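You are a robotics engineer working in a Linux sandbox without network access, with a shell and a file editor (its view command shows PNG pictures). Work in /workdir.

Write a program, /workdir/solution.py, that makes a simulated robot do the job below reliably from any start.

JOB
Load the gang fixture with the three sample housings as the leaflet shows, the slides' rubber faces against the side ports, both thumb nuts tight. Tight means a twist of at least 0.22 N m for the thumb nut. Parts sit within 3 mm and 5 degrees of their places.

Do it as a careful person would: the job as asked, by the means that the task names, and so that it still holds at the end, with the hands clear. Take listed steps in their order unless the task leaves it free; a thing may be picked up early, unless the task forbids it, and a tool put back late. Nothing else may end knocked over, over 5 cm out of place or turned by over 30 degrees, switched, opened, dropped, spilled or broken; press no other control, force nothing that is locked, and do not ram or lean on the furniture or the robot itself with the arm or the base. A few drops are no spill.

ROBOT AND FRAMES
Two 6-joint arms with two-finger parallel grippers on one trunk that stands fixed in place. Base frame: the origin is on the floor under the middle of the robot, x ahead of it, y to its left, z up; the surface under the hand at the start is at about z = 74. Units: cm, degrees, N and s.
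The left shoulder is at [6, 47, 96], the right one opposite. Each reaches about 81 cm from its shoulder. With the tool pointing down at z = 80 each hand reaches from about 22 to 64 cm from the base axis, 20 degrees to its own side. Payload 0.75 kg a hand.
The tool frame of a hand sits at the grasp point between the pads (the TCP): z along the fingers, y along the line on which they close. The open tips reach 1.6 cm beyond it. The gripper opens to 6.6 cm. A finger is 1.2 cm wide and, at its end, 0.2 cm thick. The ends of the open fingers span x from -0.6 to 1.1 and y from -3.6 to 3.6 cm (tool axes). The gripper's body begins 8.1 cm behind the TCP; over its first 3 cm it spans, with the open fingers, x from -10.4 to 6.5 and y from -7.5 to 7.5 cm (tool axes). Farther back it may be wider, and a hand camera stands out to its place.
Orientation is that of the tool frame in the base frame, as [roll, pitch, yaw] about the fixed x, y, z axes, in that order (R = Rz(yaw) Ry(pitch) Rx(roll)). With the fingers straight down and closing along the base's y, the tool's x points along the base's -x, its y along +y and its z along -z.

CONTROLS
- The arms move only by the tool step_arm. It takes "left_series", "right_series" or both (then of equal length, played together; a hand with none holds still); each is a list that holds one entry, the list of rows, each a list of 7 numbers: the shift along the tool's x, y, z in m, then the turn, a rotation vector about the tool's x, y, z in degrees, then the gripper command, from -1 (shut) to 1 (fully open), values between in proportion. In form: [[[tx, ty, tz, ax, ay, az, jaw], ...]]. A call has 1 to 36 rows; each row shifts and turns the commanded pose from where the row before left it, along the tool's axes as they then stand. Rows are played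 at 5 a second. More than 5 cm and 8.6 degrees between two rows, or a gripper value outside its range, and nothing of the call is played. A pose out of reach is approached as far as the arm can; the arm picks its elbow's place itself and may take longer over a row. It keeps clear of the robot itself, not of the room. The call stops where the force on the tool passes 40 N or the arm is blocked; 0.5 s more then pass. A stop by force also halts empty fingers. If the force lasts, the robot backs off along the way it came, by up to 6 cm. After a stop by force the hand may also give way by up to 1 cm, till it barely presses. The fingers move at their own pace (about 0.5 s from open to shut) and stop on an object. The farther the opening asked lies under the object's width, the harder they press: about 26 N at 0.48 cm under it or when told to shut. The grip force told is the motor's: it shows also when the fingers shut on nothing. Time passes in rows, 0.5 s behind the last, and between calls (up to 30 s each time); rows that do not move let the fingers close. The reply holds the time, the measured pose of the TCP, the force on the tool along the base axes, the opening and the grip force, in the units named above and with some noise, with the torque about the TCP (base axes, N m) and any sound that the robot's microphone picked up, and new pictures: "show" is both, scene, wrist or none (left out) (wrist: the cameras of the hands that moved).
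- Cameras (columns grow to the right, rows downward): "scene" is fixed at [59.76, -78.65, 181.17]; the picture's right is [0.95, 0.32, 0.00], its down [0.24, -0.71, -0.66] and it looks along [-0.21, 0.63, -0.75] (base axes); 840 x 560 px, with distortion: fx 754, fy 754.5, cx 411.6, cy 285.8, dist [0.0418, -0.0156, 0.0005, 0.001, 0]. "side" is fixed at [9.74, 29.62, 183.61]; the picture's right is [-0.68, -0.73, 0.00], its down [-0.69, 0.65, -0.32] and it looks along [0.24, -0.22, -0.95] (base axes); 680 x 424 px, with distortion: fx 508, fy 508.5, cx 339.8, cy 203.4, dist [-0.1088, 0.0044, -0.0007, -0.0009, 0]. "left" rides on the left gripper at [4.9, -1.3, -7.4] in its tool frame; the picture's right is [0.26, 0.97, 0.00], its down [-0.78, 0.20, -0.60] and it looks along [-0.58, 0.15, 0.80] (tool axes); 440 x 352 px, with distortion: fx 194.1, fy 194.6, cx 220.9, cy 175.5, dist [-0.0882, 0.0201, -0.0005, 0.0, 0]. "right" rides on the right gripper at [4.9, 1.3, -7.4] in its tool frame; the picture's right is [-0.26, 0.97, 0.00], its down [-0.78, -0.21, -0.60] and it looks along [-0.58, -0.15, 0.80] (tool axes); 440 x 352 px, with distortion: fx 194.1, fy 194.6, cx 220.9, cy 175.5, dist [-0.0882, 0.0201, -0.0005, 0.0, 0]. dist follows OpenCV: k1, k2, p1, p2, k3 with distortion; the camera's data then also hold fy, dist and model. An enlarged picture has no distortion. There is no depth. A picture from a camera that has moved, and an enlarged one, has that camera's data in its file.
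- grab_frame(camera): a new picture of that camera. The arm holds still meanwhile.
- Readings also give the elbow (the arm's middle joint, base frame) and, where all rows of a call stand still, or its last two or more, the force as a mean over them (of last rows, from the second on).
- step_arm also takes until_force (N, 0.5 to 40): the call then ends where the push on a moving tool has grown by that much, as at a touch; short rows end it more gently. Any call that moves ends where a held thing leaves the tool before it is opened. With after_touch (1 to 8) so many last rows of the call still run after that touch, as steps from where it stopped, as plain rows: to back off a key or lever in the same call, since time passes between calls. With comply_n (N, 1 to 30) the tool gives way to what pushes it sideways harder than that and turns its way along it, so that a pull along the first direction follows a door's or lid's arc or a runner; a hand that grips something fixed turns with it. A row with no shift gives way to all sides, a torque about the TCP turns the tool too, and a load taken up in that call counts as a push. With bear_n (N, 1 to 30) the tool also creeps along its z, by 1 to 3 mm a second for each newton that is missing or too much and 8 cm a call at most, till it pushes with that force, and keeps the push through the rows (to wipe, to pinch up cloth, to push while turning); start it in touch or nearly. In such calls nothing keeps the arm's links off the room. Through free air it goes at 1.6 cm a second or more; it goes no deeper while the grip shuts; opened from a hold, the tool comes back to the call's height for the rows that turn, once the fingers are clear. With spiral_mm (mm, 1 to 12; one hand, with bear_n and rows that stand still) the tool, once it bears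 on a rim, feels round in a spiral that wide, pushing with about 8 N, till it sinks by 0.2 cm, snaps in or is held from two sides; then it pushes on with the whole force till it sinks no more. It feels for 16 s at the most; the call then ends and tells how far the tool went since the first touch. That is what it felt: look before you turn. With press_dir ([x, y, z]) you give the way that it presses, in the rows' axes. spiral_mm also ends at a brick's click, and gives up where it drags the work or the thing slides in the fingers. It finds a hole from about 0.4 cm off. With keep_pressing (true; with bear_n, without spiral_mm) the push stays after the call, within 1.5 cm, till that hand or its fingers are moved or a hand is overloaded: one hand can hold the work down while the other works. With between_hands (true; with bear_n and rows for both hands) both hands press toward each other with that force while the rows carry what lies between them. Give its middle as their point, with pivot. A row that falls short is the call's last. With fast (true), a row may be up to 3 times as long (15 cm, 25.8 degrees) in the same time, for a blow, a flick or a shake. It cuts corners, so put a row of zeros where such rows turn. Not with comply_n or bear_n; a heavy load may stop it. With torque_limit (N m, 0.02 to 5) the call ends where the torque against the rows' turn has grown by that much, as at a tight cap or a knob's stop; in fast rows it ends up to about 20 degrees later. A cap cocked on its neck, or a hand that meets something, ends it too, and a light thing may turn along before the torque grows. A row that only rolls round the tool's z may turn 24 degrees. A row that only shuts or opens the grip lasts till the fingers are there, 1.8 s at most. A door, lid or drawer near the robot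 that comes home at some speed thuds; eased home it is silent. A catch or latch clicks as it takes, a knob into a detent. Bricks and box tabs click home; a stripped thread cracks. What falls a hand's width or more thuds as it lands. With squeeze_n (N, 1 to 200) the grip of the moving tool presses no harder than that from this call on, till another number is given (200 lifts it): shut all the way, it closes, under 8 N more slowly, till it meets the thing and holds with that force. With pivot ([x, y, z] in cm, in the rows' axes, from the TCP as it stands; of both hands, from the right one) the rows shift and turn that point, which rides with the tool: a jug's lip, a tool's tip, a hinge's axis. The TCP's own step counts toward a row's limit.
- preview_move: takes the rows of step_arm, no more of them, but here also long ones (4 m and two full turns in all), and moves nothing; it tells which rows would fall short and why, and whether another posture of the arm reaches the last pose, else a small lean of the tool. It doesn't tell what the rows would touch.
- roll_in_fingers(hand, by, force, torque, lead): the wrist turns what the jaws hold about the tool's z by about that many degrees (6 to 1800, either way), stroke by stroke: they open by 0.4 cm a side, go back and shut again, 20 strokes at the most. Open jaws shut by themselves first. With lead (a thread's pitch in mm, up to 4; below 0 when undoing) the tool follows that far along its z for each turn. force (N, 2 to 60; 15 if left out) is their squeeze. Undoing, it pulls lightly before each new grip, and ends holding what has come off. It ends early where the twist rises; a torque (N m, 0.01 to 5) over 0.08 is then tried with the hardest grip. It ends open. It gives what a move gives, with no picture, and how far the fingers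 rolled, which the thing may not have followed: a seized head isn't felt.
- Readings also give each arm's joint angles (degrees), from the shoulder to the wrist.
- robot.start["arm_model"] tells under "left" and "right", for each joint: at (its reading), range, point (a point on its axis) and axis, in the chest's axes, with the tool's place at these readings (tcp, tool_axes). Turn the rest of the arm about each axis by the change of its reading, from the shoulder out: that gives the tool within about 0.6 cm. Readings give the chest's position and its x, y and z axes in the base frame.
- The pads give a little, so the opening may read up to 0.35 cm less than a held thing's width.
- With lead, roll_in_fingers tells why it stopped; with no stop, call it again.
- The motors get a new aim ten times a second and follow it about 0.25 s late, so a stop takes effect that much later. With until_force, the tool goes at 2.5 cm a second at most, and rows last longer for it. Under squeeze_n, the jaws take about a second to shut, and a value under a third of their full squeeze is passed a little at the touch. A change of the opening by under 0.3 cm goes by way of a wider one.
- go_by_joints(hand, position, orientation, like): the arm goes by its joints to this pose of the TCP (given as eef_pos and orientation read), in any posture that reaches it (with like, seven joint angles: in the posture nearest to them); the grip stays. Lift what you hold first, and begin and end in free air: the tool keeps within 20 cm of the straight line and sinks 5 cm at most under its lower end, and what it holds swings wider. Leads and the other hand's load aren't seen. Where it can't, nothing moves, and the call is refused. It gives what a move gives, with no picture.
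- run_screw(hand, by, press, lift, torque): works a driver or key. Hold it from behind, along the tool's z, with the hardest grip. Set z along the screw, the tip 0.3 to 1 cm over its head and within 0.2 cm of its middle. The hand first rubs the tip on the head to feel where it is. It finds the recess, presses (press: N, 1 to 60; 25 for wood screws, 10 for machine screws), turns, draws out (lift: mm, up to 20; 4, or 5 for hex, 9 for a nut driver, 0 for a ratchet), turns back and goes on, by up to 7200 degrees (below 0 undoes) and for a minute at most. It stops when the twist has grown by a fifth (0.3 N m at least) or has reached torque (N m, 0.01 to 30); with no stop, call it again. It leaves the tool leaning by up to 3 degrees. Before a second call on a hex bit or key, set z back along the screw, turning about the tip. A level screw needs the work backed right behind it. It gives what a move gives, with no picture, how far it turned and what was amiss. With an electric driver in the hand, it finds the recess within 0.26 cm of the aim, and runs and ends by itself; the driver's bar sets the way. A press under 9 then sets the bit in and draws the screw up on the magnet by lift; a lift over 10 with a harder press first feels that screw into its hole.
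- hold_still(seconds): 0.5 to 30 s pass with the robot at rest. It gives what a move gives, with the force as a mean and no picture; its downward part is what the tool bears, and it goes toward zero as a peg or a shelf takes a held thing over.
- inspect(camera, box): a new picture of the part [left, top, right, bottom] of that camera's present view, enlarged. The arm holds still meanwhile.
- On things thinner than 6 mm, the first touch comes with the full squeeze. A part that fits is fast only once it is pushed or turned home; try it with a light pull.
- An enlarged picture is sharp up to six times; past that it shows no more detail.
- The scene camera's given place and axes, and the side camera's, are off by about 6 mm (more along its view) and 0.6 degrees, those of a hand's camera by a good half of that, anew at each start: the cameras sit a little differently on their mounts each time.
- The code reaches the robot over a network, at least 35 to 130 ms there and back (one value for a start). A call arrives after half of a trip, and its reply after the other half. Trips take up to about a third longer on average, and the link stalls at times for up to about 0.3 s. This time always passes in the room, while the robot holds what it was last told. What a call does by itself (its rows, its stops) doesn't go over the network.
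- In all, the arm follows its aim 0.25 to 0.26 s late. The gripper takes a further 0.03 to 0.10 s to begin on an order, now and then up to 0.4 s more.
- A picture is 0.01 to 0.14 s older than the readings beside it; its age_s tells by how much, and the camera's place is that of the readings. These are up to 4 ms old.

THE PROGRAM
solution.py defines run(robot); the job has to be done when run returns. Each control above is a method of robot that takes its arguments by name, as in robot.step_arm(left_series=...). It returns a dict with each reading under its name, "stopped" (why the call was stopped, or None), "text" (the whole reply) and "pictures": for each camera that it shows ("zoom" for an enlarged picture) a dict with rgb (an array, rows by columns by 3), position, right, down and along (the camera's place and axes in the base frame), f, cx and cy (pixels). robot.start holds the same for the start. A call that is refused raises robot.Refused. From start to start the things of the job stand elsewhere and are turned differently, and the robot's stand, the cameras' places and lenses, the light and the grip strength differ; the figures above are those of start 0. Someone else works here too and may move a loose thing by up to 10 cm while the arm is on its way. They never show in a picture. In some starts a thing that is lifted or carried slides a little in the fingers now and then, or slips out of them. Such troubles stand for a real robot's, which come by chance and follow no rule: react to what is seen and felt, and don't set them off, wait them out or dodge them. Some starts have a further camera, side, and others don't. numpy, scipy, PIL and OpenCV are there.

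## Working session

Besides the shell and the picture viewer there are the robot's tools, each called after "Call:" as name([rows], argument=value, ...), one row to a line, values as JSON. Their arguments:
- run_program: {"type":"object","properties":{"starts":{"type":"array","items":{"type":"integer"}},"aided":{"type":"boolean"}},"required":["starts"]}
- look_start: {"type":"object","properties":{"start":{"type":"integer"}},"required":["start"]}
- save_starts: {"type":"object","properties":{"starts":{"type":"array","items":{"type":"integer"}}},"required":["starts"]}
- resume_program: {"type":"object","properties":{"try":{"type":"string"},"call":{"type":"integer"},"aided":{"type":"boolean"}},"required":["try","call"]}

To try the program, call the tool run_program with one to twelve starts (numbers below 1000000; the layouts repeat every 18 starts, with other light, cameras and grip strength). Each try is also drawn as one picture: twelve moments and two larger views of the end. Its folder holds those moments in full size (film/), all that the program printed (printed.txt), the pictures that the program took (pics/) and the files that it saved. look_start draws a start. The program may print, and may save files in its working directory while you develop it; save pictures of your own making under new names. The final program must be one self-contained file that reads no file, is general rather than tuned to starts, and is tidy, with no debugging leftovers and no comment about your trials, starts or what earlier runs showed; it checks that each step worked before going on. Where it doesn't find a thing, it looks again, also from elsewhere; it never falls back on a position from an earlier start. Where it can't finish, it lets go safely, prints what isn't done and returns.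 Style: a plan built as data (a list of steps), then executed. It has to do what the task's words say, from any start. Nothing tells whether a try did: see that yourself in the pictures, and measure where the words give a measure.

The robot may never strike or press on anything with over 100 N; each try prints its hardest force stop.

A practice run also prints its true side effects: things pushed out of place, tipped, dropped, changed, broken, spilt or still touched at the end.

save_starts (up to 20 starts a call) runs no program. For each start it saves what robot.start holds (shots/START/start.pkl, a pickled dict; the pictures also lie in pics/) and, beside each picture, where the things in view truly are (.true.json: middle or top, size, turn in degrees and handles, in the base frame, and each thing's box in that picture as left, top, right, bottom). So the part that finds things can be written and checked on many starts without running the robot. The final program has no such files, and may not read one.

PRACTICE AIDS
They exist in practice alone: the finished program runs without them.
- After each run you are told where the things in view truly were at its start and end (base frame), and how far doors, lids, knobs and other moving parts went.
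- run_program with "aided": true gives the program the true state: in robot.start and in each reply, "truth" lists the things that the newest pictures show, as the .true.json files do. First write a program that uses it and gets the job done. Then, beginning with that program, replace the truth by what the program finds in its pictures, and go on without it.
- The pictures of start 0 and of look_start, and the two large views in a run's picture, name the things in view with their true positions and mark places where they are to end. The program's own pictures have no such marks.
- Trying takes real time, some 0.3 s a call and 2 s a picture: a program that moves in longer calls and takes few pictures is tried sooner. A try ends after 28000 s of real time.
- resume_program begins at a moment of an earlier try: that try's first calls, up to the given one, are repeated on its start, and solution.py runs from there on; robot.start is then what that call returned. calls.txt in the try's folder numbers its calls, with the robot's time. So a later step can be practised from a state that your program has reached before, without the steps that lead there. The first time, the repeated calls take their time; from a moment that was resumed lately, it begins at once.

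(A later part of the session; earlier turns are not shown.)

```bash
cd /workdir && cat src/j_skills.py
```

```text
# ---------------------------------------------------------------- picking up and putting down

# How far off a thing may lie, as a twist: first as a rule, then after a mishap.
ON_TABLE = [(0.3, 0.3, 0.12, 0.25, 0.25, 2), (0.8, 0.8, 0.2, 0.5, 0.5, 6)]
IN_FINGERS = [(0.15, 0.08, 0.15, 0.3, 0.4, 0.8), (0.5, 0.15, 0.5, 1.2, 1.0, 1.6)]
JUST_PUT = [(0.2, 0.2, 0.15, 0.7, 0.7, 1.5), (0.5, 0.3, 0.5, 4, 7, 2)]
IN_SLOT = [(0.2, 0.2, 0.2, 0.5, 0.6, 1), (0.3, 0.3, 1.5, 0.8, 1.5, 1)]
ON_FIXTURE = [(0.15, 0.15, 0.1, 0.2, 0.2, 0.6), (0.4, 0.4, 0.25, 0.25, 0.25, 0.6)]


def above(hand, T, height, spare=0.5):
    """A tool pose above T, drawn in toward the shoulder where the joints haven't so many degrees to spare."""
    inward, shifts = unit((apply(hand.base(), hand.shoulder) - T[:3, 3]) * (X + Y)), np.arange(0, 6, 0.3)
    poses = shifted(T, height * UP + np.outer(shifts, inward))
    left = hand.joints(poses)[1]
    return poses[(10 * np.minimum(left, 0.5) + np.minimum(left, spare) - 3 * shifts).argmax()]


def displacement(kind, A, B):
    """How far, in cm and degrees, a thing in pose B lies from pose A."""
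    turns = [norm(turn_of(R.T @ B[:3, :3])) for R in (A @ kind.symmetries)[:, :3, :3]]
    angle = angle_between(A[:3, 2], B[:3, 2]) if len(turns) > 2 else min(turns)
    return norm(apply(A, kind.shape.middle) - apply(B, kind.shape.middle)), angle


class Wrench:
    """A hand as it stands to turn one nut: with its fingertips clear of the bar, and its wrist turned back."""

    LEVEL, SPAN, TORQUE = STUD_TOP + 0.58, 165, 0.3

    def __init__(self, hand, tool):
        self.hand, self.turns = hand, 0.0
        self.tool = tool @ pose(R=rot_z(-self.SPAN - hand.joints(tool)[0][5]))

    def stroke(self, end):
        """Turn the wrist to this reading; says whether it got there before the torque rose."""
        hand, begin = self.hand, self.hand.q[5]
        try:
            hand.roll(end, 36, torque_limit=self.TORQUE)
        except Trouble:
            if "torque" not in hand.reply["stopped"]:
                raise
        self.turns += (hand.q[5] - begin) / 360
        log("      stroke", hand.q[5] - begin, self.turns, hand.tool[:3, 3], hand.reply[hand.side + "_ft_torque"][2], hand.width, hand.reply["stopped"] and "STOP")
        return not hand.reply["stopped"]


class Handler(Bench):
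    """Picks things up and puts them down, by sight."""

    def close_up(self, hand, points):
        """A new picture, enlarged on these points."""
        view = hand.snap((points[:, None] + box_corners(*[(-0.5, 0.5)] * 3)).reshape(-1, 3))
        view.focus = (points.min(0) + points.max(0)) / 2
        if hand.load:
            hand.load.T = hand.tool @ hand.load.held
        return view

    def right_way_round(self, thing, view, expected):
        """The pose expected of a small thing or, if the pictures so far speak against that, the one turned end over end."""
        shape = thing.kind.shape
        poses = expected, expected @ end_over(2 * shape.middle[2])
        this, other = (fit_shape([view], shape, T, [0.3, 0.3, 0.3, 3, 3, 3], tries=100).share for T in poses)
        log("      ends", thing.surety, this, other)
        evidence = thing.surety + (this - other) * (max(this, other) > 0.5)
        thing.surety = abs(evidence)
        return poses[int(evidence < 0)]

    def locate(self, thing, view, spreads, expected, shape=None):
        """The fit of a thing in a picture, near to the pose expected; None if there is no good one."""
        centre, axes, hunt, sure = view.focus, np.eye(6), hunt_shape, 0.73
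        self.expose([view], [thing])
        if thing.kind.size < 5 and thing.surety < Thing.SURE:
            expected = self.right_way_round(thing, view, expected)
        if thing.held is not None:
            tool = view.hand.tool
            centre, axes, hunt = apply(tool, thing.grip.pad), np.kron(np.eye(2), tool[:3, :3]), partial(swing_shape, axis=tool[:3, 1])
            sure += thing.kind is SLIDE
        near, *far = [axes * np.square(deviations) @ axes.T for deviations in spreads]
        task = [view], shape or thing.kind.shape, expected
        fit = fit_shape(*task, near, centre, tries=100).tempered(view)
        log("      look", view.number, thing.kind.name, 0, twist_between(expected, fit.T, centre), fit.share, int(fit.count), float(fit.surprise()))
        if far and (fit.share < sure or fit.surprise() > 10):
            other = hunt(*task, *far, centre).tempered(view)
            log("      look", view.number, thing.kind.name, 1, twist_between(expected, other.T, centre), other.share, int(other.count), float(other.surprise()))
            if other.merit > fit.merit + (max(0.08 * fit.count, 14) if fit.surprise() < 10 else -0.04 * fit.count):
                fit = other
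        view.fitted = thing.kind.name, expected, fit.T, view.blockers
        if len(thing.kind.symmetries) > 2:
            fit.T = fit.T @ pose(R=rot_z(-heading((inverse(expected) @ fit.T)[:, 0])))
        return fit if fit.share > 0.45 and fit.count > 20 else None

    def confirm(self, hand, thing):
        """See exactly where a thing lies."""
        seen = self.locate(thing, self.close_up(hand, thing.corners), ON_TABLE, thing.T)
        if not seen:
            raise thing.lost("is not where it was")
        turned, thing.T = seen.T[:3, 2] @ thing.T[:3, 2] < 0, seen.T
        if turned:
            raise Trouble(f"a {thing.kind.name} lies the other way round")

    def hover(self, hand, T, height):
        """Go to above a pose, with the elbow well bent: the camera's place is known best so."""
        self.travel(hand, hand.joints(above(hand, T, height, 11))[0])

    def rise(self, hand, T, clear):
        """Go straight up from T till clear, and some way on."""
        hand.glide(shifted(T, clear * UP), np.zeros(3), 1.2)
        hand.glide(above(hand, T, clear + 2.5, 9), np.zeros(3), 2.0)

    def line_up(self, hand, T, marks, tolerance):
        """Bring these points of the tool to where they lie in pose T. Sticky joints follow best on the way down."""
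        tip = marks.mean(0)
        for _ in range(5):
            hand.glide(above(hand, T, 1.0), tip, 1.2)
            hand.sink(T, tip)
            misses = hand.miss(T, marks)
            log("      line up", misses.ravel())
            if np.linalg.norm(misses[:, :2], axis=1).max() < tolerance and abs(misses[:, 2].mean()) < 0.2 + tolerance / 2:
                break

    def pick(self, carry):
        """Grip a thing and lift it."""
        hand, thing, grip = carry.hand, carry.thing, carry.grip
        thing.T, hand.opening = carry.pick @ inverse(grip.T), grip.width + PLAY
        height = max(4.5, thing.corners[:, 2].max() + 3 - carry.pick[2, 3])
        self.hover(hand, carry.pick, height)
        self.confirm(hand, thing)
        tool, aside, thing.mishaps = thing.T @ grip.T, grip.standoff * thing.T[:3, 2], thing.mishaps + 1
        if norm(hand.miss(tool, grip.pad)[:2] + aside[:2]) > 0.4:
            hand.glide(above(hand, shifted(tool, aside), height - 1.5), grip.pad, 1.5)
        self.line_up(hand, shifted(tool, aside), grip.pad[None], 0.22)
        if grip.standoff:
            hand.glide(tool, grip.pad, 0.3, free=False)
        hand.set_opening(0.0)
        log("      width", hand.width, grip.width, hand.miss(tool, grip.pad))
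        if abs(hand.width - grip.width + 0.1) > 0.4:
            hand.set_opening(grip.width + PLAY)
            raise thing.lost("was missed")
        clear = Stop(thing.T, thing.seat).rise
        if thing.seat:
            thing.seat.thing = thing.seat = None
        hand.load, thing.grip, thing.mishaps = thing, grip.settled, 0
        thing.held = shifted(inverse(thing.grip.T), hand.miss(tool, grip.pad) @ hand.tool[:3, :3] * [1, 0, 1])
        self.rise(hand, tool, clear)

    def check_hold(self, hand, leeway=1.0):
        """See how the thing lies in the fingers. Unless that is about as planned, the way on has to be planned anew."""
        thing = hand.load
        thing.T = hand.tool @ thing.held
        if not hand.holds():
            raise Trouble(f"the fingers have shut on the {thing.kind.name}")
        view = self.close_up(hand, thing.corners)
        seen = self.locate(thing, view, IN_FINGERS, thing.T)
        if seen:
            thing.T, thing.held = seen.T, inverse(hand.tool) @ seen.T
            off, angle = displacement(thing.kind, inverse(thing.grip.T), thing.held)
            if off > 0.55 * leeway or angle > 5 * leeway:
                thing.grip = thing.grip.changed(inverse(thing.held), angle > 12)
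                raise Trouble(f"the {thing.kind.name} has slid in the fingers")
        elif not thing.grip.loose:
            thing.grip = thing.grip.changed(thing.grip.T, True)
            raise Trouble(f"the {thing.kind.name} is not seen in the fingers")

    def look_at_seat(self, hand, seat, error):
        """A picture of a seat, and how the hand's reckoning displaces things there: as given, unless it shows that."""
        size = 3.0 if seat.under or seat.kind is NUT else 9.0
        view = self.close_up(hand, (apply(seat.T, seat.marks)[:, None] + box_corners(*[(-size, size)] * 2, (0, size))).reshape(-1, 3))
        seen = self.locate(self.things[0], view, ON_FIXTURE, pose())
        error = seen.T if seen and seen.count > 45 else error
        if seat.under:
            base = seat.under.thing
            seen = self.locate(base, view, ON_FIXTURE[:1], error @ base.T, PORT_RIM if base.kind is HOUSING else None)
            error = seen.T @ inverse(base.T) if seen and seen.count > 45 else error
        return view, error

    def lower(self, hand, seat, tool, tip):
        """Lower the hand toward this pose, a little at a time, as far as it goes; gives the height that is left."""
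        height, step, unloaded = -hand.miss(tool, tip)[2], 0.9, hand.upthrust
        while height > 0.1 and step < 1.8:
            level, last = seat.way(tool, height), height
            if norm(hand.miss(level, tip)) > 0.17 and step < 1 and not (seat.lean and height < 3.2):
                hand.glide(level, tip, 0.6, free=False)
                log("      trim", hand.miss(tool, tip))
            hand.glide(seat.way(tool, max(height, 0.5) - step), tip, 0.6, free=height > 5.5)
            height = -hand.miss(tool, tip)[2]
            log("      insert", step, hand.miss(tool, tip), hand.reply[hand.side + "_contact_force"])
            step = 0.9 if height < last - 0.2 else step + 0.4
            if hand.upthrust > unloaded + 4.5 and (step > 1 or height < seat.entered):
                break
        return height

    def insert(self, hand, seat, target):
        """Lower the thing in the hand into its seat at this pose; gives the height at which it stuck, if any.

        A slide that sticks at its last and narrowest slot is lifted a little and tried with other turns.
        """
        thing = hand.load
        tool, marks = target @ inverse(thing.held), apply(thing.held, seat.marks)
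        tip = marks.mean(0)
        if norm(hand.miss(tool, tip)[:2]) > 0.6:
            hand.glide(above(hand, tool, seat.entry + 2.9), tip, 1.5)
        self.line_up(hand, seat.way(tool, seat.entry + 0.35), marks, 0.1 + 0.05 * (len(marks) > 1))
        height = self.lower(hand, seat, tool, tip)
        for lean, yaw in ((0.7, 1.7), (1.4, -1.7), (2.1, 3.4), (2.8, -3.4)):
            if seat.lean and seat.entered < height < 3.2:
                log("      peck", lean, yaw)
                turned = twisted(tool, np.r_[0, 0, 0, 0, -lean, yaw], apply(target, seat.entry * UP))
                hand.glide(seat.way(turned, 3.3), tip, 0.6, free=False)
                height = self.lower(hand, seat, turned, tip)
        if height <= seat.entered:
            return None
        hand.relax()
        self.rise(hand, tool, seat.entry + 0.7)
        return height

    def let_go(self, hand):
        thing = hand.load
        hand.relax()
        hand.set_opening(thing.grip.width + PLAY)
        thing.T, thing.held, hand.load = hand.tool @ thing.held, None, None
        self.rise(hand, hand.tool, max(2.0, thing.corners[:, 2].max() + 0.5 - hand.tool[2, 3]))

    def set_down(self, hand, target):
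        """Put the thing in the hand on the table, and see where it rests. The place counts as blocked unless it gets there."""
        thing = hand.load
        tool, foot = target @ inverse(thing.held), thing.held[:3, 3]
        self.things.append(Thing(BLOCKED, pose(apply(target, thing.kind.shape.middle) * (X + Y))))
        self.line_up(hand, shifted(tool, 0.5 * UP), foot[None], 0.5)
        for depth in (0.15, 0.45, 0.8):
            hand.glide(shifted(tool, -depth * UP), foot, 0.4, free=False)
            log("      set down", hand.miss(tool, foot))
            if hand.miss(tool, foot)[2] > -0.15:
                break
        if hand.miss(tool, foot)[2] < -0.6:
            raise Trouble(f"the {thing.kind.name} has met something")
        self.things.pop()
        self.let_go(hand)
        thing.T = target
        self.confirm(hand, thing)

    def sweep(self, hand, stop):
        """Lower the slide in the hand to just over the table, and draw it along."""
        tool, foot = stop.T @ inverse(hand.load.held), hand.load.held[:3, 3]
        self.line_up(hand, shifted(tool, 3.3 * UP), foot[None], 0.3)
        hand.sink(tool, foot)
        for share in (0.3, 0.65, 1):
            hand.glide(shifted(tool, share * stop.sweep), foot, 0.35)
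            log("      sweep", hand.miss(shifted(tool, share * stop.sweep), foot))
        hand.glide(shifted(tool, stop.sweep - 0.6 * unit(stop.sweep)), foot, 0.35)
        self.rise(hand, hand.tool, 3.5)

    def check_seated(self, hand, thing, seat, target, error):
        """See whether a thing that was let go of sits in its seat; in doubt, with a second look."""
        hand.set_opening(hand.OPEN)
        for look in range(2):
            if look:
                self.hover(hand, hand.tool, 3.0)
            thing.T, thing.seat = target, seat
            view, error = self.look_at_seat(hand, seat, error)
            if thing.kind is SLIDE:
                view = self.close_up(hand, apply(target, box_corners((-1, 1), (-2.5, 2.5), (7, 13.5))))
            seen = self.locate(thing, view, IN_SLOT if thing.kind is SLIDE else JUST_PUT, error @ target)
            if seen:
                thing.T = inverse(error) @ seen.T
                off, angle = displacement(thing.kind, target, thing.T)
                log("      put off", off, angle)
                if off < 0.3 + 0.05 * seat.entry and angle < min(5, 45 / thing.kind.size):
                    thing.T, thing.surety, seat.thing = seat.T, Thing.SURE, thing
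                    return
        if not seen:
            raise thing.lost("is not where it was put")

    def peek(self, hand, tool):
        """How far a hand must stand back from over a seat to see it past the small thing that it holds."""
        back, ray = -unit(tool[:3, 0] * (X + Y)), tool[:3, :3] @ (hand.load.held - hand.mount)[:3, 3]
        return back * max(0, 3.0 + 3.5 * (ray @ back) / ray[2]) * (hand.load.kind.size < 5)

    def put(self, carry):
        """Bring the thing in the hand to its stop."""
        hand, thing, stop, seat = carry.hand, carry.thing, carry.stop, carry.stop.seat
        nudge = np.zeros(3)
        for attempt in range(7):
            tool = carry.target @ inverse(thing.held)
            back = self.peek(hand, tool) * bool(seat)
            self.hover(hand, shifted(tool, back), stop.rise + 2.8)
            self.check_hold(hand)
            if seat is None:
                return self.set_down(hand, carry.target) if stop.sweep is None else self.sweep(hand, stop)
            error = self.look_at_seat(hand, seat, pose())[1]
            target = shifted(error @ carry.target, nudge)
            height = self.insert(hand, seat, target)
            if height:
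                nudge = seat.next_nudge(nudge, height, attempt)
            elif seat.kind is not NUT:
                if seat.kind is SLIDE:
                    self.check_hold(hand, 2.5)
                self.let_go(hand)
                return self.check_seated(hand, thing, seat, carry.target, error)
            elif self.start_thread(hand, seat, target):
                return self.run_down(thing)
        thing.grip.cost += 4
        thing.grip = thing.grip.changed(thing.grip.T, True)
        raise Trouble(f"the {seat.name} does not go in")

    def start_thread(self, hand, seat, target):
        """Press the nut in the hand on its stud and turn it; says whether it has stayed down on the thread."""
        nut, tool, begin = hand.load, target @ inverse(hand.load.held), hand.aim[5]
        nut.wrench = Wrench(hand, pose(target[:3, 3] * (X + Y) + Wrench.LEVEL * UP, tool[:3, :3]) @ pose(-nut.grip.pad))
        for press in (0.6, 1.1, 1.6):
            hand.relax(press)
            nut.wrench.turns = 0.0
            nut.wrench.stroke(Wrench.SPAN)
            miss = hand.miss(tool, nut.held[:3, 3])
            log("      thread", press, miss, hand.upthrust)
            if norm(miss[:2]) > 0.42:
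                break
            if miss[2] > -0.2:
                hand.relax()
                nut.T, nut.held, hand.load, nut.seat, seat.thing = seat.T, None, None, seat, nut
                return True
            hand.roll(begin - 10, 16)
        hand.relax()
        self.rise(hand, tool, 1.0)
        return False

    def run_down(self, nut):
        """Turn a nut most of the way down its stud."""
        while nut.wrench.turns < 4.4:
            if not self.turn_nut(nut, 2 * Wrench.SPAN):
                raise Trouble(f"the {nut.seat.name} binds")
        self.leave_nut(nut)

    def turn_nut(self, nut, angle):
        """Grip a nut anew and turn it; says whether it went all that way."""
        wrench, hand = nut.wrench, nut.wrench.hand
        hand.set_opening(hand.OPEN)
        hand.roll(-Wrench.SPAN, 16)
        for change in (0, -0.3, -0.3, 0.9):
            wrench.tool = shifted(wrench.tool, change * UP)
            tool = shifted(wrench.tool, -0.035 * min(wrench.turns, 7) * UP)
            for _ in range(4):
                miss = hand.miss(tool, nut.grip.pad)
                if norm(miss[:2]) < 0.22 and abs(miss[2]) < 0.24:
                    break
                self.line_up(hand, tool, nut.grip.pad[None], 0.22)
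            hand.set_opening(0.0)
            if abs(hand.width - nut.grip.width) < 0.4:
                return wrench.stroke(angle - Wrench.SPAN)
            log("      nut width", hand.width, miss)
            hand.set_opening(hand.OPEN)
        raise nut.lost("is not on its stud")

    def leave_nut(self, nut):
        hand = nut.wrench.hand
        hand.set_opening(hand.OPEN)
        self.rise(hand, hand.tool, 2.0)
```

```bash
cd /workdir && cat xlog.py x11.py build.sh t25.py; ls -la runs/039_start1 runs/017_start0 | head -50
```

```text
import pickle, time, builtins, resource
_LOG = open("log.txt", "w")
np.set_printoptions(precision=2, suppress=True, linewidth=200)
def log(*a):
    builtins.print(*[round(x, 2) if isinstance(x, float) else x for x in a], file=_LOG, flush=True)
RECENT, COUNT = [], [0]
_VIEWS = open("views.pkl", "wb")
def flush_views(keep):
    while len(RECENT) > keep:
        v=RECENT.pop(0); d={k:x for k,x in v.__dict__.items() if k not in('hand','blockers','blurred','rgb')}; d['side']=v.hand.side
        d['fitted']=d['fitted'][:3]+((d['fitted'][3].planes.astype('f4'),d['fitted'][3].middles,d['fitted'][3].radii),) if 'fitted' in d else None
        if d['fitted'] is None: del d['fitted']
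        d['jpg']=cv2.imencode('.png',v.rgb)[1]; pickle.dump(d,_VIEWS); _VIEWS.flush()
_snap = Hand.snap
def snap(self, points=None):
    flush_views(0)
    v = _snap(self, points); RECENT.append(v); v.number = COUNT[0]; COUNT[0] += 1; return v
Hand.snap = snap
def dump(b, name, extra=None):
    flush_views(0)
    H={h.side:{k:getattr(h,k) for k in('stand','errors','doubt','mount','nominal','sightings','table_colour','q')} for h in b.hands}
    pickle.dump(dict(views=[],hands=H,extra=extra,things=[(t.kind.name,t.T,t.seat) for t in b.things]),open(name,'wb'))
import os, re, glob, traceback
KINDS={k.name:k for k in list(globals().values()) if isinstance(k,Kind)}
TRUE_NAMES={'sample housing':'housing','blanking slide':'slide','clamp bar':'bar','sealing sleeve':'sleeve','test nipple':'nipple','thumb nut':'nut'}
FIX={**{s:(47,11) for s in(0,2,8,9,13,15,16)},**{s:(57,1) for s in(1,3,7,11,14)},5:(52,6),10:(52,6),4:(47,6),6:(47,21),12:(42,6),17:(42,6)}
def save_state(b,name,step):
    H={h.side:{k:getattr(h,k) for k in('stand','errors','doubt','mount','nominal','sightings','table_colour','sag','slack','aim','command','in_step','opening')} for h in b.hands}
    W={t.seat.name:(t.wrench.hand.side,t.wrench.tool,t.wrench.turns) for t in b.things if t.wrench and t.seat}
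    pickle.dump(dict(hands=H,step=step,views=[],extra=None,t=b.hands[0].reply['t'],wrenches=W,things=[(t.kind.name,t.T,t.seat and t.seat.name) for t in b.things]),open(name,'wb'))
def load_state(b,path,keys=None):
    S=pickle.load(open(path,'rb'))
    for h in b.hands: h.__dict__.update({k:v for k,v in S['hands'][h.side].items() if k!='q'})
    for h in b.hands: h.keep_elbow_within(SHELF_EDGE-5.5)
    b.things=[Thing(KINDS[n],T) for n,T,_ in S['things']]; b.surveyed=True
    for t,(n,T,seat) in zip(b.things,S['things']):
        if seat: t.seat=b.seats[seat]; t.seat.thing=t
        if seat in S.get('wrenches',{}):
            side,tool,turns=S['wrenches'][seat]; t.wrench=Wrench(b.hands[side=='right'],tool); t.wrench.turns=turns; t.grip=NUT.grips[-1]
    return S.get('step',0)
def true_near(b,thing,every=False):
    tr=b.robot.grab_frame(camera='scene').get('truth')
    if not tr: return
    O=np.r_[FIX[b.start%18],74]
    L=sorted([x for x in tr if TRUE_NAMES.get(x['name'])==thing.kind.name],key=lambda x:norm(x['centre']-O-thing.middle))
    for x in L[:3 if every else 1]:
        log('      TRUTH',thing.kind.name,'centre',np.array(x['centre'])-O,'believed',thing.middle,'foot',round(x['foot_top_z'][0]-74,2),'yaw',x['yaw'],'tilt',x['tilt'])
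_move=Loader.move
def move(self,carry):
    try: _move(self,carry)
    except Trouble: true_near(self,carry.thing,True); raise
    true_near(self,carry.thing)
Loader.move=move
_print=builtins.print
def print(*a): log('!!',*a,'t',now())
def now(): return max(h.reply['t'] for h in B.hands)
_search=Loader.search
def search(self,thing):
    try: _search(self,thing)
    finally: true_near(self,thing,True)
Loader.search=search
def run(robot):
    global B
    start=int(re.search(r'start(\d+)',os.getcwd()).group(1)) if 'start' in os.getcwd() else None
    log(os.getcwd())
    B=b=Loader(robot); first=0; b.start=start
    try:
        old=sorted(glob.glob(f'/workdir/runs/*_start{start}/step3.pkl'))[::-1]
        old=[o for o in old if int(o.split('/')[3][:3])>30]+sorted(glob.glob(f'/workdir/runs/017_start{start}/state.pkl'))
        if RESUME: first=load_state(b,RESUME)+SHIFT
        elif old and REUSE:
            keep=[{k:getattr(h,k) for k in('sag','slack','aim','command','in_step','opening')} for h in b.hands]
            load_state(b,old[0]); first=3
            for h,k in zip(b.hands,keep): h.__dict__.update(k)
        for k,(step,*a) in enumerate(PLAN):
            if k<first or k>=LAST: continue
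            log('STEP',k,step.__name__,*a,'t',now(),'cpu',time.process_time(),'MB',resource.getrusage(0).ru_maxrss>>10)
            if k>2: save_state(b,f'step{k}.pkl',k)
            if not b.do(step,*a): _print('FAILED step',k,*a); log('FAILED'); break
        else: _print('DONE'); log('DONE',now())
    except Exception:
        log(traceback.format_exc()); _print(traceback.format_exc()[-300:])
    finally:
        for t in b.things: t.seat=None
        dump(b,'state.pkl')
RESUME=None; LAST=99; SHIFT=0; REUSE=True
#!/bin/sh
# build.sh [extra files] : concatenates src into solution.py
cd /workdir; cat src/*.py "$@" > solution.py
from dev import *
import sys, dev, resource
dev.log=lambda *a:0
def tilt(T): return angle_between(T[:3,2],-UP)
class Fake(Loader):
    def move(b,m):
        t=m.thing; txt=f'{t.kind.name[:3]}({t.T[0,3]:.0f},{t.T[1,3]:.0f}){m.hand.side[0]}{tilt(m.pick):.0f}'+(f'w{m.grip.width}y{heading(m.grip.T[:3,1])%180-90:.0f}' if t.kind is SLIDE else '')+(f'c{m.grip.cost:.1f}' if m.grip.cost else '')
        if t.seat: t.seat.thing=None
        t.T,t.seat=m.target,m.stop.seat; t.held=m.hand.load=None
        if t.seat: t.seat.thing=t
        if m.stop.sweep is not None: txt+=f' SWEEP{m.stop.sweep[:2].round(1)} face {heading(t.T[:,0]):.0f} tilt{tilt(m.grip.T):.0f}'; m.hand.load=t; t.grip=m.grip; t.held=inverse(m.grip.T)
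        b.line.append(txt+'>'+(t.seat.name[:1] if t.seat else f'({t.T[0,3]:.0f},{t.T[1,3]:.0f})')+f'[{m.cost:.0f}]')
    def back_off(b,h): pass
    def search(b,t): t.missing=False
LAST=int(os.environ.get('LAST',21))
for s in map(int,sys.argv[1:]):
    b=true_bench(s,Fake); t0=time.time(); b.line=[]
    for k,(step,*a) in enumerate(PLAN[:LAST]):
        if k<3: continue
        try: step(b,*a)
        except Trouble as e: b.line.append('FAIL '+str(e)); break
        if k==5: b.line.append('||')
    print('==',s,FIX[s],len(b.line)-1,'moves',round(time.time()-t0),'s',resource.getrusage(0).ru_maxrss>>10,'MB:',' '.join(b.line))
runs/017_start0:
total 12496
drwxr-xr-x  2 agent agent     4096 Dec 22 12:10 .
drwxr-xr-x 97 agent agent     4096 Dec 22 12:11 ..
-rw-r--r--  1 agent agent     1151 Jan  1  1970 calls.txt
-rw-r--r--  1 agent agent  1523918 Jan  1  1970 film.png
-rw-r--r--  1 agent agent     7519 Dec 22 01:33 log.txt
-rw-r--r--  1 agent agent        0 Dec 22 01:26 printed.txt
-rw-r--r--  1 agent agent    62837 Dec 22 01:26 solution.py
-rw-r--r--  1 agent agent 11181695 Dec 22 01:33 state.pkl

runs/039_start1:
total 1984
drwxr-xr-x  2 agent agent    4096 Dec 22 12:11 .
drwxr-xr-x 97 agent agent    4096 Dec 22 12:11 ..
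-rw-r--r--  1 agent agent   27677 Jan  1  1970 calls.txt
-rw-r--r--  1 agent agent 1413753 Jan  1  1970 film.png
-rw-r--r--  1 agent agent   46654 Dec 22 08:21 log.txt
-rw-r--r--  1 agent agent      24 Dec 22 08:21 printed.txt
-rw-r--r--  1 agent agent  112938 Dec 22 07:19 solution.py
-rw-r--r--  1 agent agent   18545 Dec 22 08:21 state.pkl
-rw-r--r--  1 agent agent   19347 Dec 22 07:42 step10.pkl
-rw-r--r--  1 agent agent   19359 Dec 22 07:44 step11.pkl
-rw-r--r--  1 agent agent   19372 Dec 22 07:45 step12.pkl
-rw-r--r--  1 agent agent   19385 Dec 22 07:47 step13.pkl
-rw-r--r--  1 agent agent   19400 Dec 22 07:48 step14.pkl
-rw-r--r--  1 agent agent   19414 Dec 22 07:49 step15.pkl
-rw-r--r--  1 agent agent   19427 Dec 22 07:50 step16.pkl
-rw-r--r--  1 agent agent   19442 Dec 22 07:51 step17.pkl
-rw-r--r--  1 agent agent   19456 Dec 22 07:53 step18.pkl
-rw-r--r--  1 agent agent   19460 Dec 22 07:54 step19.pkl
-rw-r--r--  1 agent agent   19671 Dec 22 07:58 step20.pkl
-rw-r--r--  1 agent agent   19873 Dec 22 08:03 step21.pkl
-rw-r--r--  1 agent agent   19288 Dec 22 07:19 step3.pkl
-rw-r--r--  1 agent agent   19288 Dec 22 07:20 step4.pkl
-rw-r--r--  1 agent agent   19288 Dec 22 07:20 step5.pkl
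-rw-r--r--  1 agent agent   19288 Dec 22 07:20 step6.pkl
-rw-r--r--  1 agent agent   19303 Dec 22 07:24 step7.pkl
-rw-r--r--  1 agent agent   19319 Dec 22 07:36 step8.pkl
-rw-r--r--  1 agent agent   19333 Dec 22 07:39 step9.pkl
```

```bash
cd /workdir && cat src/g_plan.py src/f_hand.py; (timeout 500 python3 t25.py 0 1 5 2>&1 | tail -20)
```

```text
# ---------------------------------------------------------------- planning

class Terrain:
    """Height maps of all that stands in the way, widened by about 0.1, 0.7 and 1.9 cm."""

    CELL, LOW, SIZE = 0.2, np.array([-60.0, -66.0]), np.array([520, 690])

    def __init__(self, bulk):
        heights = np.zeros(self.SIZE, np.float32)
        for planes, middle, radius in zip(bulk.planes, bulk.middles, bulk.radii):
            (i, j), (k, m) = self.cells(middle - radius - 0.3), self.cells(middle + radius + 0.3) + 1
            x, y = (self.LOW[axis] + self.CELL * np.arange(*span) for axis, span in enumerate(((i, k), (j, m))))
            top, bottom = np.full((k - i, m - j), np.inf), np.full((k - i, m - j), -np.inf)
            for a, b, c, d in np.unique(planes, axis=0):
                level = (0.1 * np.hypot(a, b) - a * x[:, None] - b * y - d) / (c + 1e-9)
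                top, bottom = (np.minimum(top, level), bottom) if c + 1e-9 > 0 else (top, np.maximum(bottom, level))
            heights[i:k, j:m] = np.maximum(heights[i:k, j:m], np.where(top > bottom, top, 0))
        disc = (np.hypot(*np.mgrid[-3:4, -3:4]) < 3.3).astype(np.uint8)
        self.maps = [heights, cv2.dilate(heights, disc), cv2.dilate(heights, disc, iterations=3)]

    def cells(self, points):
        return np.clip((points[..., :2] - self.LOW) / self.CELL + 0.5, 0, self.SIZE - 1).astype(int)

    def heights(self, points):
        return self.maps[0][tuple(np.moveaxis(self.cells(points), -1, 0))]

    def gaps(self, poses, points, *widenings):
        """For each widening, how high the points are above the terrain at each pose."""
        if poses.size * len(points) > 1e7:
            return np.concatenate([self.gaps(part, points, *widenings) for part in np.array_split(poses, 2)], 1)
        points = apply_each(poses, points)
        cells = self.cells(points) @ [self.SIZE[1], 1]
        return [(points[..., 2] - self.maps[k].ravel()[cells]).min(-1) for k in widenings]

    def crowding(self, tools, shape):
        """A cost for how near the gripper comes to things at these poses; infinite where it touches."""
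        costs = np.full(len(tools), np.inf)
        free = self.gaps(tools, shape.corners, 0)[0] > -0.02
        tips, near_tips = self.gaps(tools[free], shape.tips, 0, 1)
        body, near_body = self.gaps(tools[free], shape.body, 1, 2)
        costs[free] = np.where((tips > -0.02) & (body > 0.45), 0.5 * (near_tips < -0.02) + np.clip(1.5 - near_body, 0, 1.5), np.inf)
        return costs


def grip_costs(hand, kind, grips, poses, rises, terrain):
    """How hard it is to have a thing in the hand at these poses, by pose, symmetry and grip."""
    tools = np.array(poses)[:, None, None] @ kind.symmetries[:, None] @ np.array([grip.T for grip in grips])
    costs, widths = np.full(tools.shape[:3], np.inf), np.array([round(grip.width + PLAY, 1) for grip in grips])
    upright = tools[..., 2, 2] < -0.45
    costs[upright] = reach_costs(hand, tools[upright], np.array(rises)[np.nonzero(upright)[0], None])
    for width in set(widths):
        chosen = np.isfinite(costs) & (widths == width)
        costs[chosen] += terrain.crowding(tools[chosen], gripper(hand.sign, width))
    return costs + [grip.cost / 2 for grip in grips]


def reach_costs(hand, tools, rise):
    """How hard it is for the arm to come straight down to these tool poses."""
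    q, spare = hand.joints(tools)
    spare = np.minimum(spare, hand.joints(shifted(tools, rise * UP))[1])
    tilt = np.degrees(np.arccos(np.clip(-tools[..., 2, 2], -1, 1)))
    costs = (tilt / 30) ** 2 + 2.5 * np.exp(-np.maximum(spare, 0) / 7) + (q[..., 3] / 70) ** 2 + (q[..., 5] / 150) ** 2
    return np.where(spare > 0, costs, np.inf)


def free_places(kind, rest, terrain, count):
    """Some poses in which a thing could be set down on the table for a while."""
    yaws = np.arange(0, 360 / len(kind.symmetries) if rest[2, 2] ** 2 > 0.9 else 360, 15)
    spots = grid([[-22, -40], [12, 41]], 1.5)
    poses = pose(spots[:, None], rot_z(yaws)).reshape(-1, 4, 4) @ rest
    outline = thinned(apply(inverse(rest), apply(rest, kind.surface) * [1, 1, 0]), 1.5)
    order = np.random.default_rng(0).exponential(size=len(poses)) * (1 + (poses[:, 1, 3] / 15) ** 2)
    poses = poses[np.argsort(order)[:30 * count]]
    free = (terrain.gaps(poses, outline, 2)[0] > -0.05) & (apply_each(poses, outline)[..., 0].min(1) > TABLE_EDGE + 1.5)
    return poses[free][:count]


def find_route(hand, goal, terrain):
    """A way in joint space to the goal that arches over all that stands between."""
    start, points = hand.q, hand.outline()
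    share = np.linspace(0, 1, 13 + int(abs(goal - start).max() / 1.5))[:, None]
    line, arch = start + (goal - start) * share ** 2 * (3 - 2 * share), 4 * share * (1 - share)
    lifts = np.outer([2, 5, 9, 14, 20, 28, 38], [0, -1, 0, 0, 1, 0])
    detours = np.random.default_rng(0).normal([0, -25, 20, 0, 5, 0], [20, 15, 20, 15, 20, 30], (60, 6))
    for bends in (lifts, detours):
        ways = np.clip(line + arch * bends[:, None], np.minimum(hand.LOW, line), np.maximum(hand.HIGH, line))
        tight, wide = terrain.gaps(hand.true_pose(ways), points, 0, 2)
        free = (tight >= np.minimum(0.5, tight[:, [0, -1]].min(1, keepdims=True) - 0.05)).all(1)
        costs = (np.clip(2.5 - wide, 0, 2.5) * arch[:, 0]).mean(1) * 150 + np.linalg.norm(bends, axis=1)
        if free.any():
            return ways[np.where(free, costs, np.inf).argmin()][1:]
    raise Trouble(f"no free way for the {hand.side} arm")


class Hand(Arm):
    """An arm with its gripper and its camera, which calibrates itself on sightings of the fixture."""

    def __init__(self, robot, side):
        super().__init__(robot, side)
        self.lens = View(robot.grab_frame(camera=side)["pictures"][side])
        self.mount = self.nominal = inverse(self.read_pose(self.q)) @ self.lens.T
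        self.sightings, self.table_colour, self.load = [], None, None
        self.rest = np.array([-15.0, 2, 90, 0, 88, -15])

    def fingers(self, width):
        return gripper(self.sign, round(width, 1)).fingers

    def holds(self):
        return self.load is not None and self.width > self.load.grip.width - 0.6

    def outline(self):
        """Points on the gripper and its load, in the tool frame."""
        shape = gripper(self.sign, round(max(self.width, self.opening), 1))
        load = [apply(self.load.held, self.load.kind.surface)] if self.load else []
        return np.vstack([shape.tips[::3], shape.body, *load])

    def would_see(self, tools, points):
        """Which points the camera shows, past the open fingers, at each of these tool poses."""
        self.lens.T, self.lens.blockers = self.mount, self.fingers(self.OPEN)
        local = apply_each(inverse(tools), points)
        return self.lens.sees(local.reshape(-1, 3), 12).reshape(local.shape[:-1])

    def snap(self, points=None):
        """A new picture, enlarged around the points if any are given."""
        if points is None:
            view = View(self.robot.grab_frame(camera=self.side)["pictures"][self.side])
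        else:
            self.lens.T, size = self.tool @ self.mount, self.lens.size
            pixels = np.clip(self.lens.project(points), 0, size)
            half = size / 2 * np.clip(1.1 * (np.ptp(pixels, axis=0) / size).max(), 1 / 6, 1)
            middle = np.clip((pixels.min(0) + pixels.max(0)) / 2, half, size - half)
            box = np.r_[middle - half, middle + half].round().astype(int).tolist()
            view = View(self.robot.inspect(camera=self.side, box=box)["pictures"]["zoom"])
        self.q = self.solve(view.T @ inverse(self.nominal))
        view.hand, view.q, view.width = self, self.q, self.width
        return view

    def learn_mount(self, views):
        """Find the camera's true place on the gripper from where the pictures show the open fingers."""
        for view in views:
            view.T, view.blockers = self.nominal, Bulk()
        fit = fit_shape(views, finger_shape(), pose(), [0.2, 0.15, 0.35, 0.15, 0.15, 0.15], self.nominal[:3, 3])
        self.mount = inverse(fit.T) @ self.nominal

    def wobble(self, q, centre):
        """Covariance, as a twist about the centre, of the play in the arm that no calibration explains."""
        J = self.slopes(q, centre)
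        return J * np.r_[0.03, 0.06, 0.06, 0.1, 0.1, 0.1, [0.0] * 6, [0.015] * 3, [0.04] * 3] ** 2 @ J.T

    def spread(self, q, centre):
        """Covariance of where the camera shows a thing that stands at the centre."""
        J = self.slopes(q, centre)
        return J @ self.doubt @ J.T + self.wobble(q, centre)

    def sight(self, view, fit):
        """Learn from a fit of the fixture in one picture."""
        noise = np.linalg.inv(fit.information + 1e-3 * np.eye(6)) + self.wobble(view.q, fit.centre)
        self.sightings.append((view.q, inverse(fit.T) @ view.T, fit.centre, np.linalg.inv(noise)))
        self.calibrate()

    def calibrate(self):
        slopes = [self.slopes(q, centre) for q, _, centre, _ in self.sightings]
        for rounds in range(5):
            information = np.diag(self.DOUBT ** -2)
            pull = -information @ self.errors
            for J, (q, camera, centre, weight) in zip(slopes, self.sightings):
                miss = twist_between(self.true_pose(q) @ self.mount, camera, centre)
                weight = weight / (1 + (rounds > 1) * (miss @ weight @ miss) / 20)
                information, pull = information + J.T @ weight @ J, pull + J.T @ weight @ miss
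            self.doubt = np.linalg.inv(information)
            self.errors = self.errors + self.doubt @ pull
== 0 (47, 11) 18 moves 8 s 165 MB: bar(-14,-1)l8>(-18,14)[7] || hou(1,33)l8>r[1] hou(-1,43)l0>m[1] hou(3,21)l0>l[2] sli(-12,-25)l30w1.2y-90>m[4] sli(-7,-25)l36w1.2y-90>l[6] sli(-2,-25)r48w1.2y-90>r[8] sle(-19,-14)l0>l[0] sle(-18,-21)l20>m[1] sle(5,-26)r20>r[2] nip(-12,-33)r0>(-18,-18)[7] nip(-18,-18)l10>l[1] nip(18,-23)r35>m[5] nip(-12,-40)r20>r[2] bar(-18,14)l0>b[1] nut(-13,24)l0>(-16,-12)[10] nut(-16,-12)r1c1.5>r[3] nut(-13,35)l0>l[1]
== 1 (57, 1) 24 moves 17 s 208 MB: bar(-15,-1)l8>(-13,18)[16] || hou(4,36)l16>(-14,-3)[9] hou(-14,-3)r16>r[1] hou(0,46)l0>(8,36)[12] hou(8,36)l30>m[4] hou(10,25)l30>(0,27)[11] hou(0,27)l8>l[1] sli(-6,-25)r0w4.38y0>(-13,-8)[22] sli(-13,-8)l53w4.5y-20c3.8>m[14] sli(-1,-26)r0w1.2y-90>(-14,-12)[14] sli(-14,-12)l42w4.38y0>l[6] sli(4,-26)r42w4.5y9c1.6>r[9] sle(-5,-44)r10>(-16,-1)[8] sle(-16,-1)l20>l[1] sle(12,-43)r35>m[4] sle(-20,-21)r20>r[2] nip(-20,-7)l20>l[1] nip(-12,-38)r35>m[4] nip(4,-18)r15>(-13,-30)[17] nip(-13,-30)r41>r[7] bar(-13,18)l42>b[9] nut(-11,35)l10>(-19,-2)[14] nut(-19,-2)r5c4.5>r[6] nut(-16,27)l1c1.5>l[3]
== 5 (52, 6) 21 moves 24 s 296 MB: sli(-1,-25)r53w4.5y-16c2.8 SWEEP[-1.  -5.6] face 60 tilt53>(13,-6)[58] sli(13,-6)r53w4.5y-16c2.8>(-12,-7)[16] sli(9,-24)r42w4.5y-9c1.6 SWEEP[-0.  -5.7] face 70 tilt42>(12,-12)[47] sli(12,-12)r42w4.5y-9c1.6>(-14,8)[13] || hou(2,25)l30>r[6] hou(6,34)l8>m[1] hou(-4,44)l8>l[1] sli(-14,8)l36w4.38y-0>m[5] sli(-12,-7)l23w4.38y0>l[2] sli(4,-24)r42w4.5y9c1.6>r[9] sle(-12,-26)r0>(-22,-12)[9] sle(-22,-12)l10>l[1] sle(2,-45)r35>m[5] sle(-18,-41)r20>r[2] nip(-17,-23)l35>l[5] nip(-8,-35)r35>m[4] nip(11,-19)r28>r[3] bar(-19,1)l16>b[1] nut(-14,22)l0>(-19,-2)[11] nut(-19,-2)r1c1.5>r[3] nut(-16,32)l0>l[0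]
```

```bash
cd /workdir && cat src/e_arm.py; find runs -name 'views.pkl' | xargs ls -la | head -30; ls shots | head -30
```

```text
# ---------------------------------------------------------------- the arms

class Trouble(Exception):
    """A step did not go as it should. The weight tells how much that speaks against trying again."""

    def __init__(self, text, weight=1):
        super().__init__(text)
        self.weight = weight


class Linkage:
    """An arm's kinematics. The joints are: swing, shoulder, elbow, forearm roll, wrist pitch, tool roll.

    `stand` is the pose of the robot's base frame. The readings are off from the truth; `errors` holds the
    present estimate of that: six joint offsets, a twist of the arm's base and a twist of its tool.
    """

    UPPER, FORE, HAND, CRANK = 30.594, 30.0, 19.97, 11.31
    LOW = np.array([-120, -1, 22, -150, 16, -170])
    HIGH = np.array([120, 67, 150, 150, 122, 170])
    DOUBT = np.r_[[2.5] * 6, 4, 4, 0.6, 0.3, 0.3, 3, [0.12] * 3, [0.4] * 3]

    def __init__(self, side):
        self.side, self.sign = side, (-1 if side == "left" else 1)
        self.shoulder = np.array([6.0, -47.0 * self.sign, 96.0])
        self.stand = pose([-50, -8, -74])
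        self.errors, self.doubt = np.zeros(18), np.diag(self.DOUBT ** 2)

    def read_pose(self, q):
        """The tool pose that the robot reads at these joint readings."""
        q = np.moveaxis(q, -1, 0)
        swing = rot_z(q[0])
        upper, fore = swing @ rot_y(q[1] + self.CRANK), swing @ rot_y(q[1] + q[2])
        R = fore @ rot_z(q[3]) @ rot_y(q[4]) @ rot_z(q[5])
        return pose(self.shoulder + (self.UPPER * upper + self.FORE * fore + self.HAND * R)[..., 2], R)

    def solve(self, T):
        wrist = T[..., :3, 3] - self.HAND * T[..., :3, 2] - self.shoulder
        span = np.linalg.norm(wrist, axis=-1)
        bend = np.arccos(np.clip((span ** 2 - self.UPPER ** 2 - self.FORE ** 2) / (2 * self.UPPER * self.FORE), -1, 1))
        lean = np.arccos(wrist[..., 2] / span) - np.arctan2(np.sin(bend), self.UPPER / self.FORE + np.cos(bend))
        swing, lean, bend = np.degrees([np.arctan2(wrist[..., 1], wrist[..., 0]), lean, bend])
        M = rot_y(-lean - bend) @ rot_z(-swing) @ T[..., :3, :3]
        hand = np.degrees([np.arctan2(M[..., 1, 2], M[..., 0, 2]), np.arccos(np.clip(M[..., 2, 2], -1, 1)),
                           np.arctan2(M[..., 2, 1], -M[..., 2, 0])])
        return np.stack([swing, lean - self.CRANK, bend + self.CRANK, *hand], -1)

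    def ends(self, errors):
        return self.stand @ twisted(pose(), errors[6:12], self.shoulder), twisted(pose(), errors[12:], np.zeros(3))

    def base(self):
        return shifted(self.stand, self.errors[6:9])

    def keep_elbow_within(self, y):
        """Limit the swing so that the elbow goes no farther to the left than this."""
        room = (y - apply(self.base(), self.shoulder)[1]) / self.UPPER
        if room < 1:
            self.HIGH = np.r_[np.degrees(np.arcsin(room)) - self.errors[0], self.HIGH[1:]]

    def true_pose(self, q, errors=None):
        errors = self.errors if errors is None else errors
        base, tool = self.ends(errors)
        return base @ self.read_pose(q + errors[:6]) @ tool

    def joints(self, T):
        """The joint readings at which the tool truly has these poses, and how many degrees the limits leave."""
        base, tool = self.ends(self.errors)
        q = self.solve(inverse(base) @ T @ inverse(tool)) - self.errors[:6]
        return q, np.minimum(q - self.LOW, self.HIGH - q).min(-1)

    def slopes(self, q, centre):
        """How each of the errors twists the tool about the centre."""
        D = np.array([self.true_pose(q, self.errors + 0.01 * e) for e in np.eye(18)]) @ inverse(self.true_pose(q))
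        twists = np.concatenate([(D @ np.r_[centre, 1])[..., :3] - centre, np.degrees(D[..., [2, 0, 1], [1, 2, 0]])], -1)
        return np.moveaxis(twists, 0, -1) / 0.01


class Arm(Linkage):
    """Moves one arm. Friction gives most joints a dead band, which the aim has to cross before they follow."""

    OPEN = 6.6
    COARSE = np.array([0.16, 0.3, 0.45, 0, 0, 0.35])

    def __init__(self, robot, side):
        super().__init__(side)
        self.robot, self.opening = robot, self.OPEN
        self.sag, self.slack = np.array([0, -0.6, -0.3, 0, 0, 0]), np.zeros(6)
        self.take(robot.start)
        self.lose_step()

    def take(self, reply):
        """Joint readings, sharpened by the finer reading of the tool's place."""
        angles = np.delete(reply[self.side + "_joint angles"], 2) * [self.sign, 1, 1, self.sign, 1, self.sign]
        places = self.read_pose(angles + np.vstack([np.zeros(6), 0.01 * np.eye(6)]))[:, :3, 3]
        J = (places[1:] - places[0]).T / 0.01
        self.q = angles + J.T @ np.linalg.solve(J @ J.T + 0.02 * np.eye(3), reply[self.side + "_eef_pos"] - places[0])
        self.reply, self.width, self.upthrust = reply, reply[self.side + "_width"], reply[self.side + "_contact_force"][2]

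    @property
    def tool(self):
        return self.true_pose(self.q)

    def bands(self, q):
        reach = norm((self.read_pose(q)[:3, 3] - self.shoulder)[:2])
        return np.array([0.26, 0.0135 * reach, 0.36, 0.03, 0.03, 0.2])

    def play(self, aims, **options):
        """Send the aim through these joint readings, one row each."""
        poses, jaw = self.read_pose(np.array(aims)), float(np.clip(self.opening / 3.3 - 1, -1, 1))
        for first in range(0, len(poses), 36):
            rows = []
            for T in poses[first:first + 36]:
                step, self.command = inverse(self.command) @ T, T
                rows.append([*np.r_[step[:3, 3] / 100, turn_of(step[:3, :3])].round(8).tolist(), jaw])
            self.take(self.robot.step_arm(**{self.side + "_series": [rows]}, **options))
            if self.reply["stopped"]:
                self.lose_step()
                raise Trouble(f"the {self.side} arm was stopped: {self.reply['stopped']}")
        self.aim = aims[-1]

    def lose_step(self):
        """Note that the robot has changed its aim by itself, to about where the arm is."""
        self.aim, self.slack = self.q + self.sag, np.zeros(6)
        self.command, self.in_step = self.read_pose(self.q), False

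    def synchronise(self):
        """Set the robot's own aim to a known pose; in free air only."""
        self.aim, self.slack = np.clip(self.q + self.sag, self.LOW, self.HIGH), np.zeros(6)
        self.command = self.read_pose(self.aim)
        angles = Rotation.from_matrix(self.command[:3, :3]).as_euler("xyz", degrees=True)
        self.take(self.robot.go_by_joints(hand=self.side, position=self.command[:3, 3].tolist(), orientation=angles.tolist(),
                                          like=list(self.reply[self.side + "_joint angles"])))
        self.in_step = True

    def paced(self, way, pace):
        """Joint readings along the way, at most pace cm apart, with a gentle start and end."""
        way = np.asarray(way)
        dense = np.vstack([np.linspace(a, b, 12, endpoint=False) for a, b in zip(way, way[1:])] + [way[-1]])
        poses = self.read_pose(dense)
        turns = np.linalg.norm(np.diff(poses[:, :3, :3], axis=0), axis=(1, 2)) * np.degrees(0.5 ** 0.5)
        rows = np.maximum(np.linalg.norm(np.diff(poses[:, :3, 3], axis=0), axis=1) / pace, turns / min(6.5, 4 * pace))
        rows = np.r_[0, np.cumsum(rows + 1e-9)]
        count = int(rows[-1] + 1) + 2 * (rows[-1] > 0.8)
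        speeds = np.minimum(np.minimum(np.arange(count) + 1, count - np.arange(count)) / 2, 1)
        return np.stack([np.interp(np.cumsum(speeds) / speeds.sum() * rows[-1], rows, joint) for joint in dense.T], 1)

    def follow(self, way, pace=3.0, free=True, **options):
        """Move the joints themselves, not only their aim, through these readings."""
        way = np.array([self.q, *way])
        moving = np.ptp(way, axis=0) > 0
        aims, last = [], self.q
        for q in self.paced(way, pace):
            self.slack, last = np.clip(self.slack + (q - last) / 0.15, -1, 1), q
            aims.append(np.where(moving, q + self.sag + self.slack * self.bands(q), self.aim))
        self.play(aims, **options)
        if free:
            self.sag = self.sag + 0.65 * moving * np.clip(way[-1] - self.q, -0.8, 0.8)

    def in_reach(self, T, tip):
        """The pose T, leaned about the tip by the little that may be needed to reach it."""
        point = apply(T, tip)
        axis = unit(np.cross(T[:3, 2], point - apply(self.base(), self.shoulder)))
        leans = np.arange(0, 4, 0.2)
        poses = np.array([twisted(T, np.r_[0, 0, 0, lean * axis], point) for lean in leans])
        return poses[(np.minimum(self.joints(poses)[1], 0.5) - 0.5 * leans).argmax()]

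    def glide(self, T, tip, pace=1.0, **options):
        """Take a point of the tool straight to where it lies in pose T.

        Sticky joints that have little to do are left as they are, and the wrist makes up for them.
        """
        start = self.tool
        twist = twist_between(start, self.in_reach(T, tip), apply(start, tip))
        shares = np.linspace(0, 1, 2 + int(norm(twist[:3])))[1:]
        poses = np.array([twisted(start, share * twist, apply(start, tip)) for share in shares])
        way, spare = self.joints(poses)
        if spare[-1] < -3:
            raise Trouble(f"the {self.side} arm does not reach that far")
        still = abs(way - self.q).max(0) < self.COARSE
        way[:, still] = self.q[still]
        for q, goal in zip(way, poses):
            places = (self.true_pose(q + np.vstack([np.zeros(6), 0.1 * np.eye(6)[3:5]])) @ np.r_[tip, 1])[:, :2]
            J = (places[1:] - places[0]).T / 0.1
            q[3:5] += J.T @ np.linalg.solve(J @ J.T + 0.002 * np.eye(2), apply(goal, tip)[:2] - places[0])
        self.follow(way, pace, **options)

    def miss(self, T, tip):
        return apply(T, tip) - apply(self.tool, tip)

    def sink(self, T, tip):
        """Glide down to a pose, and go on where the joints stop short of it."""
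        for _ in range(3):
            self.glide(T, tip, 0.7)
            short = -self.miss(T, tip)[2]
            if short < 0.17:
                break
            log("      short", short, self.upthrust)
            if short > 0.6 and self.upthrust > 12:
                self.relax()
                raise Trouble(f"the {self.side} hand has met something")

    def relax(self, press=0.0):
        """Take back the aim, so that the hand presses on nothing, or just as if it had so much farther to sink."""
        self.slack, aim = np.zeros(6), self.q + self.sag + [0, press, 0, 0, 0, 0]
        self.play([(self.aim + aim) / 2, aim])

    def roll(self, angle, rows, **options):
        """Turn the last joint alone to this reading."""
        self.play(np.linspace(self.aim, np.r_[self.aim[:5], angle], rows + 1)[1:], **options)

    def set_opening(self, width):
        self.opening = width
        self.play([self.aim])
-rw-r--r-- 1 agent agent 23227706 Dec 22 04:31 runs/033_start1/views.pkl
-rw-r--r-- 1 agent agent  8108103 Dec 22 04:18 runs/033_start11/views.pkl
-rw-r--r-- 1 agent agent 11969828 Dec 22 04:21 runs/033_start12/views.pkl
-rw-r--r-- 1 agent agent 15283629 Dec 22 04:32 runs/033_start15/views.pkl
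-rw-r--r-- 1 agent agent 17502390 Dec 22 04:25 runs/033_start17/views.pkl
-rw-r--r-- 1 agent agent 12434227 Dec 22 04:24 runs/033_start2/views.pkl
-rw-r--r-- 1 agent agent  9222285 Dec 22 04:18 runs/033_start3/views.pkl
-rw-r--r-- 1 agent agent 16730739 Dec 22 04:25 runs/033_start4/views.pkl
-rw-r--r-- 1 agent agent 19268103 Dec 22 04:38 runs/033_start6/views.pkl
-rw-r--r-- 1 agent agent  3970771 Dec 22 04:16 runs/033_start7/views.pkl
-rw-r--r-- 1 agent agent 19956802 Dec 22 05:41 runs/034_start10/views.pkl
-rw-r--r-- 1 agent agent  6378959 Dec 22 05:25 runs/034_start12/views.pkl
-rw-r--r-- 1 agent agent 28990032 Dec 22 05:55 runs/034_start13/views.pkl
-rw-r--r-- 1 agent agent 36720291 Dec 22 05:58 runs/034_start14/views.pkl
-rw-r--r-- 1 agent agent 37959012 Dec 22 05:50 runs/034_start3/views.pkl
-rw-r--r-- 1 agent agent 17750277 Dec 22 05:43 runs/034_start4/views.pkl
-rw-r--r-- 1 agent agent 16552775 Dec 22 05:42 runs/034_start5/views.pkl
-rw-r--r-- 1 agent agent 19956678 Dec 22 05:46 runs/034_start8/views.pkl
-rw-r--r-- 1 agent agent 35973458 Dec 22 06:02 runs/034_start9/views.pkl
-rw-r--r-- 1 agent agent        0 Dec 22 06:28 runs/036_start10/views.pkl
-rw-r--r-- 1 agent agent 15007761 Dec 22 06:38 runs/037_start1/views.pkl
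-rw-r--r-- 1 agent agent 15762956 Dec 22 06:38 runs/037_start3/views.pkl
-rw-r--r-- 1 agent agent 10301790 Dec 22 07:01 runs/038_start13/views.pkl
-rw-r--r-- 1 agent agent 34397052 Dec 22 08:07 runs/039_start10/views.pkl
-rw-r--r-- 1 agent agent 33044239 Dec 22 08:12 runs/039_start11/views.pkl
-rw-r--r-- 1 agent agent  9745706 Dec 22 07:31 runs/039_start12/views.pkl
-rw-r--r-- 1 agent agent 23578919 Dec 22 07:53 runs/039_start14/views.pkl
-rw-r--r-- 1 agent agent 19119564 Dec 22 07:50 runs/039_start17/views.pkl
-rw-r--r-- 1 agent agent 23748195 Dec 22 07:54 runs/039_start5/views.pkl
-rw-r--r-- 1 agent agent 10270761 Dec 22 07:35 runs/039_start7/views.pkl
0
1
10
11
12
13
14
15
16
17
2
3
4
5
6
7
8
9
```

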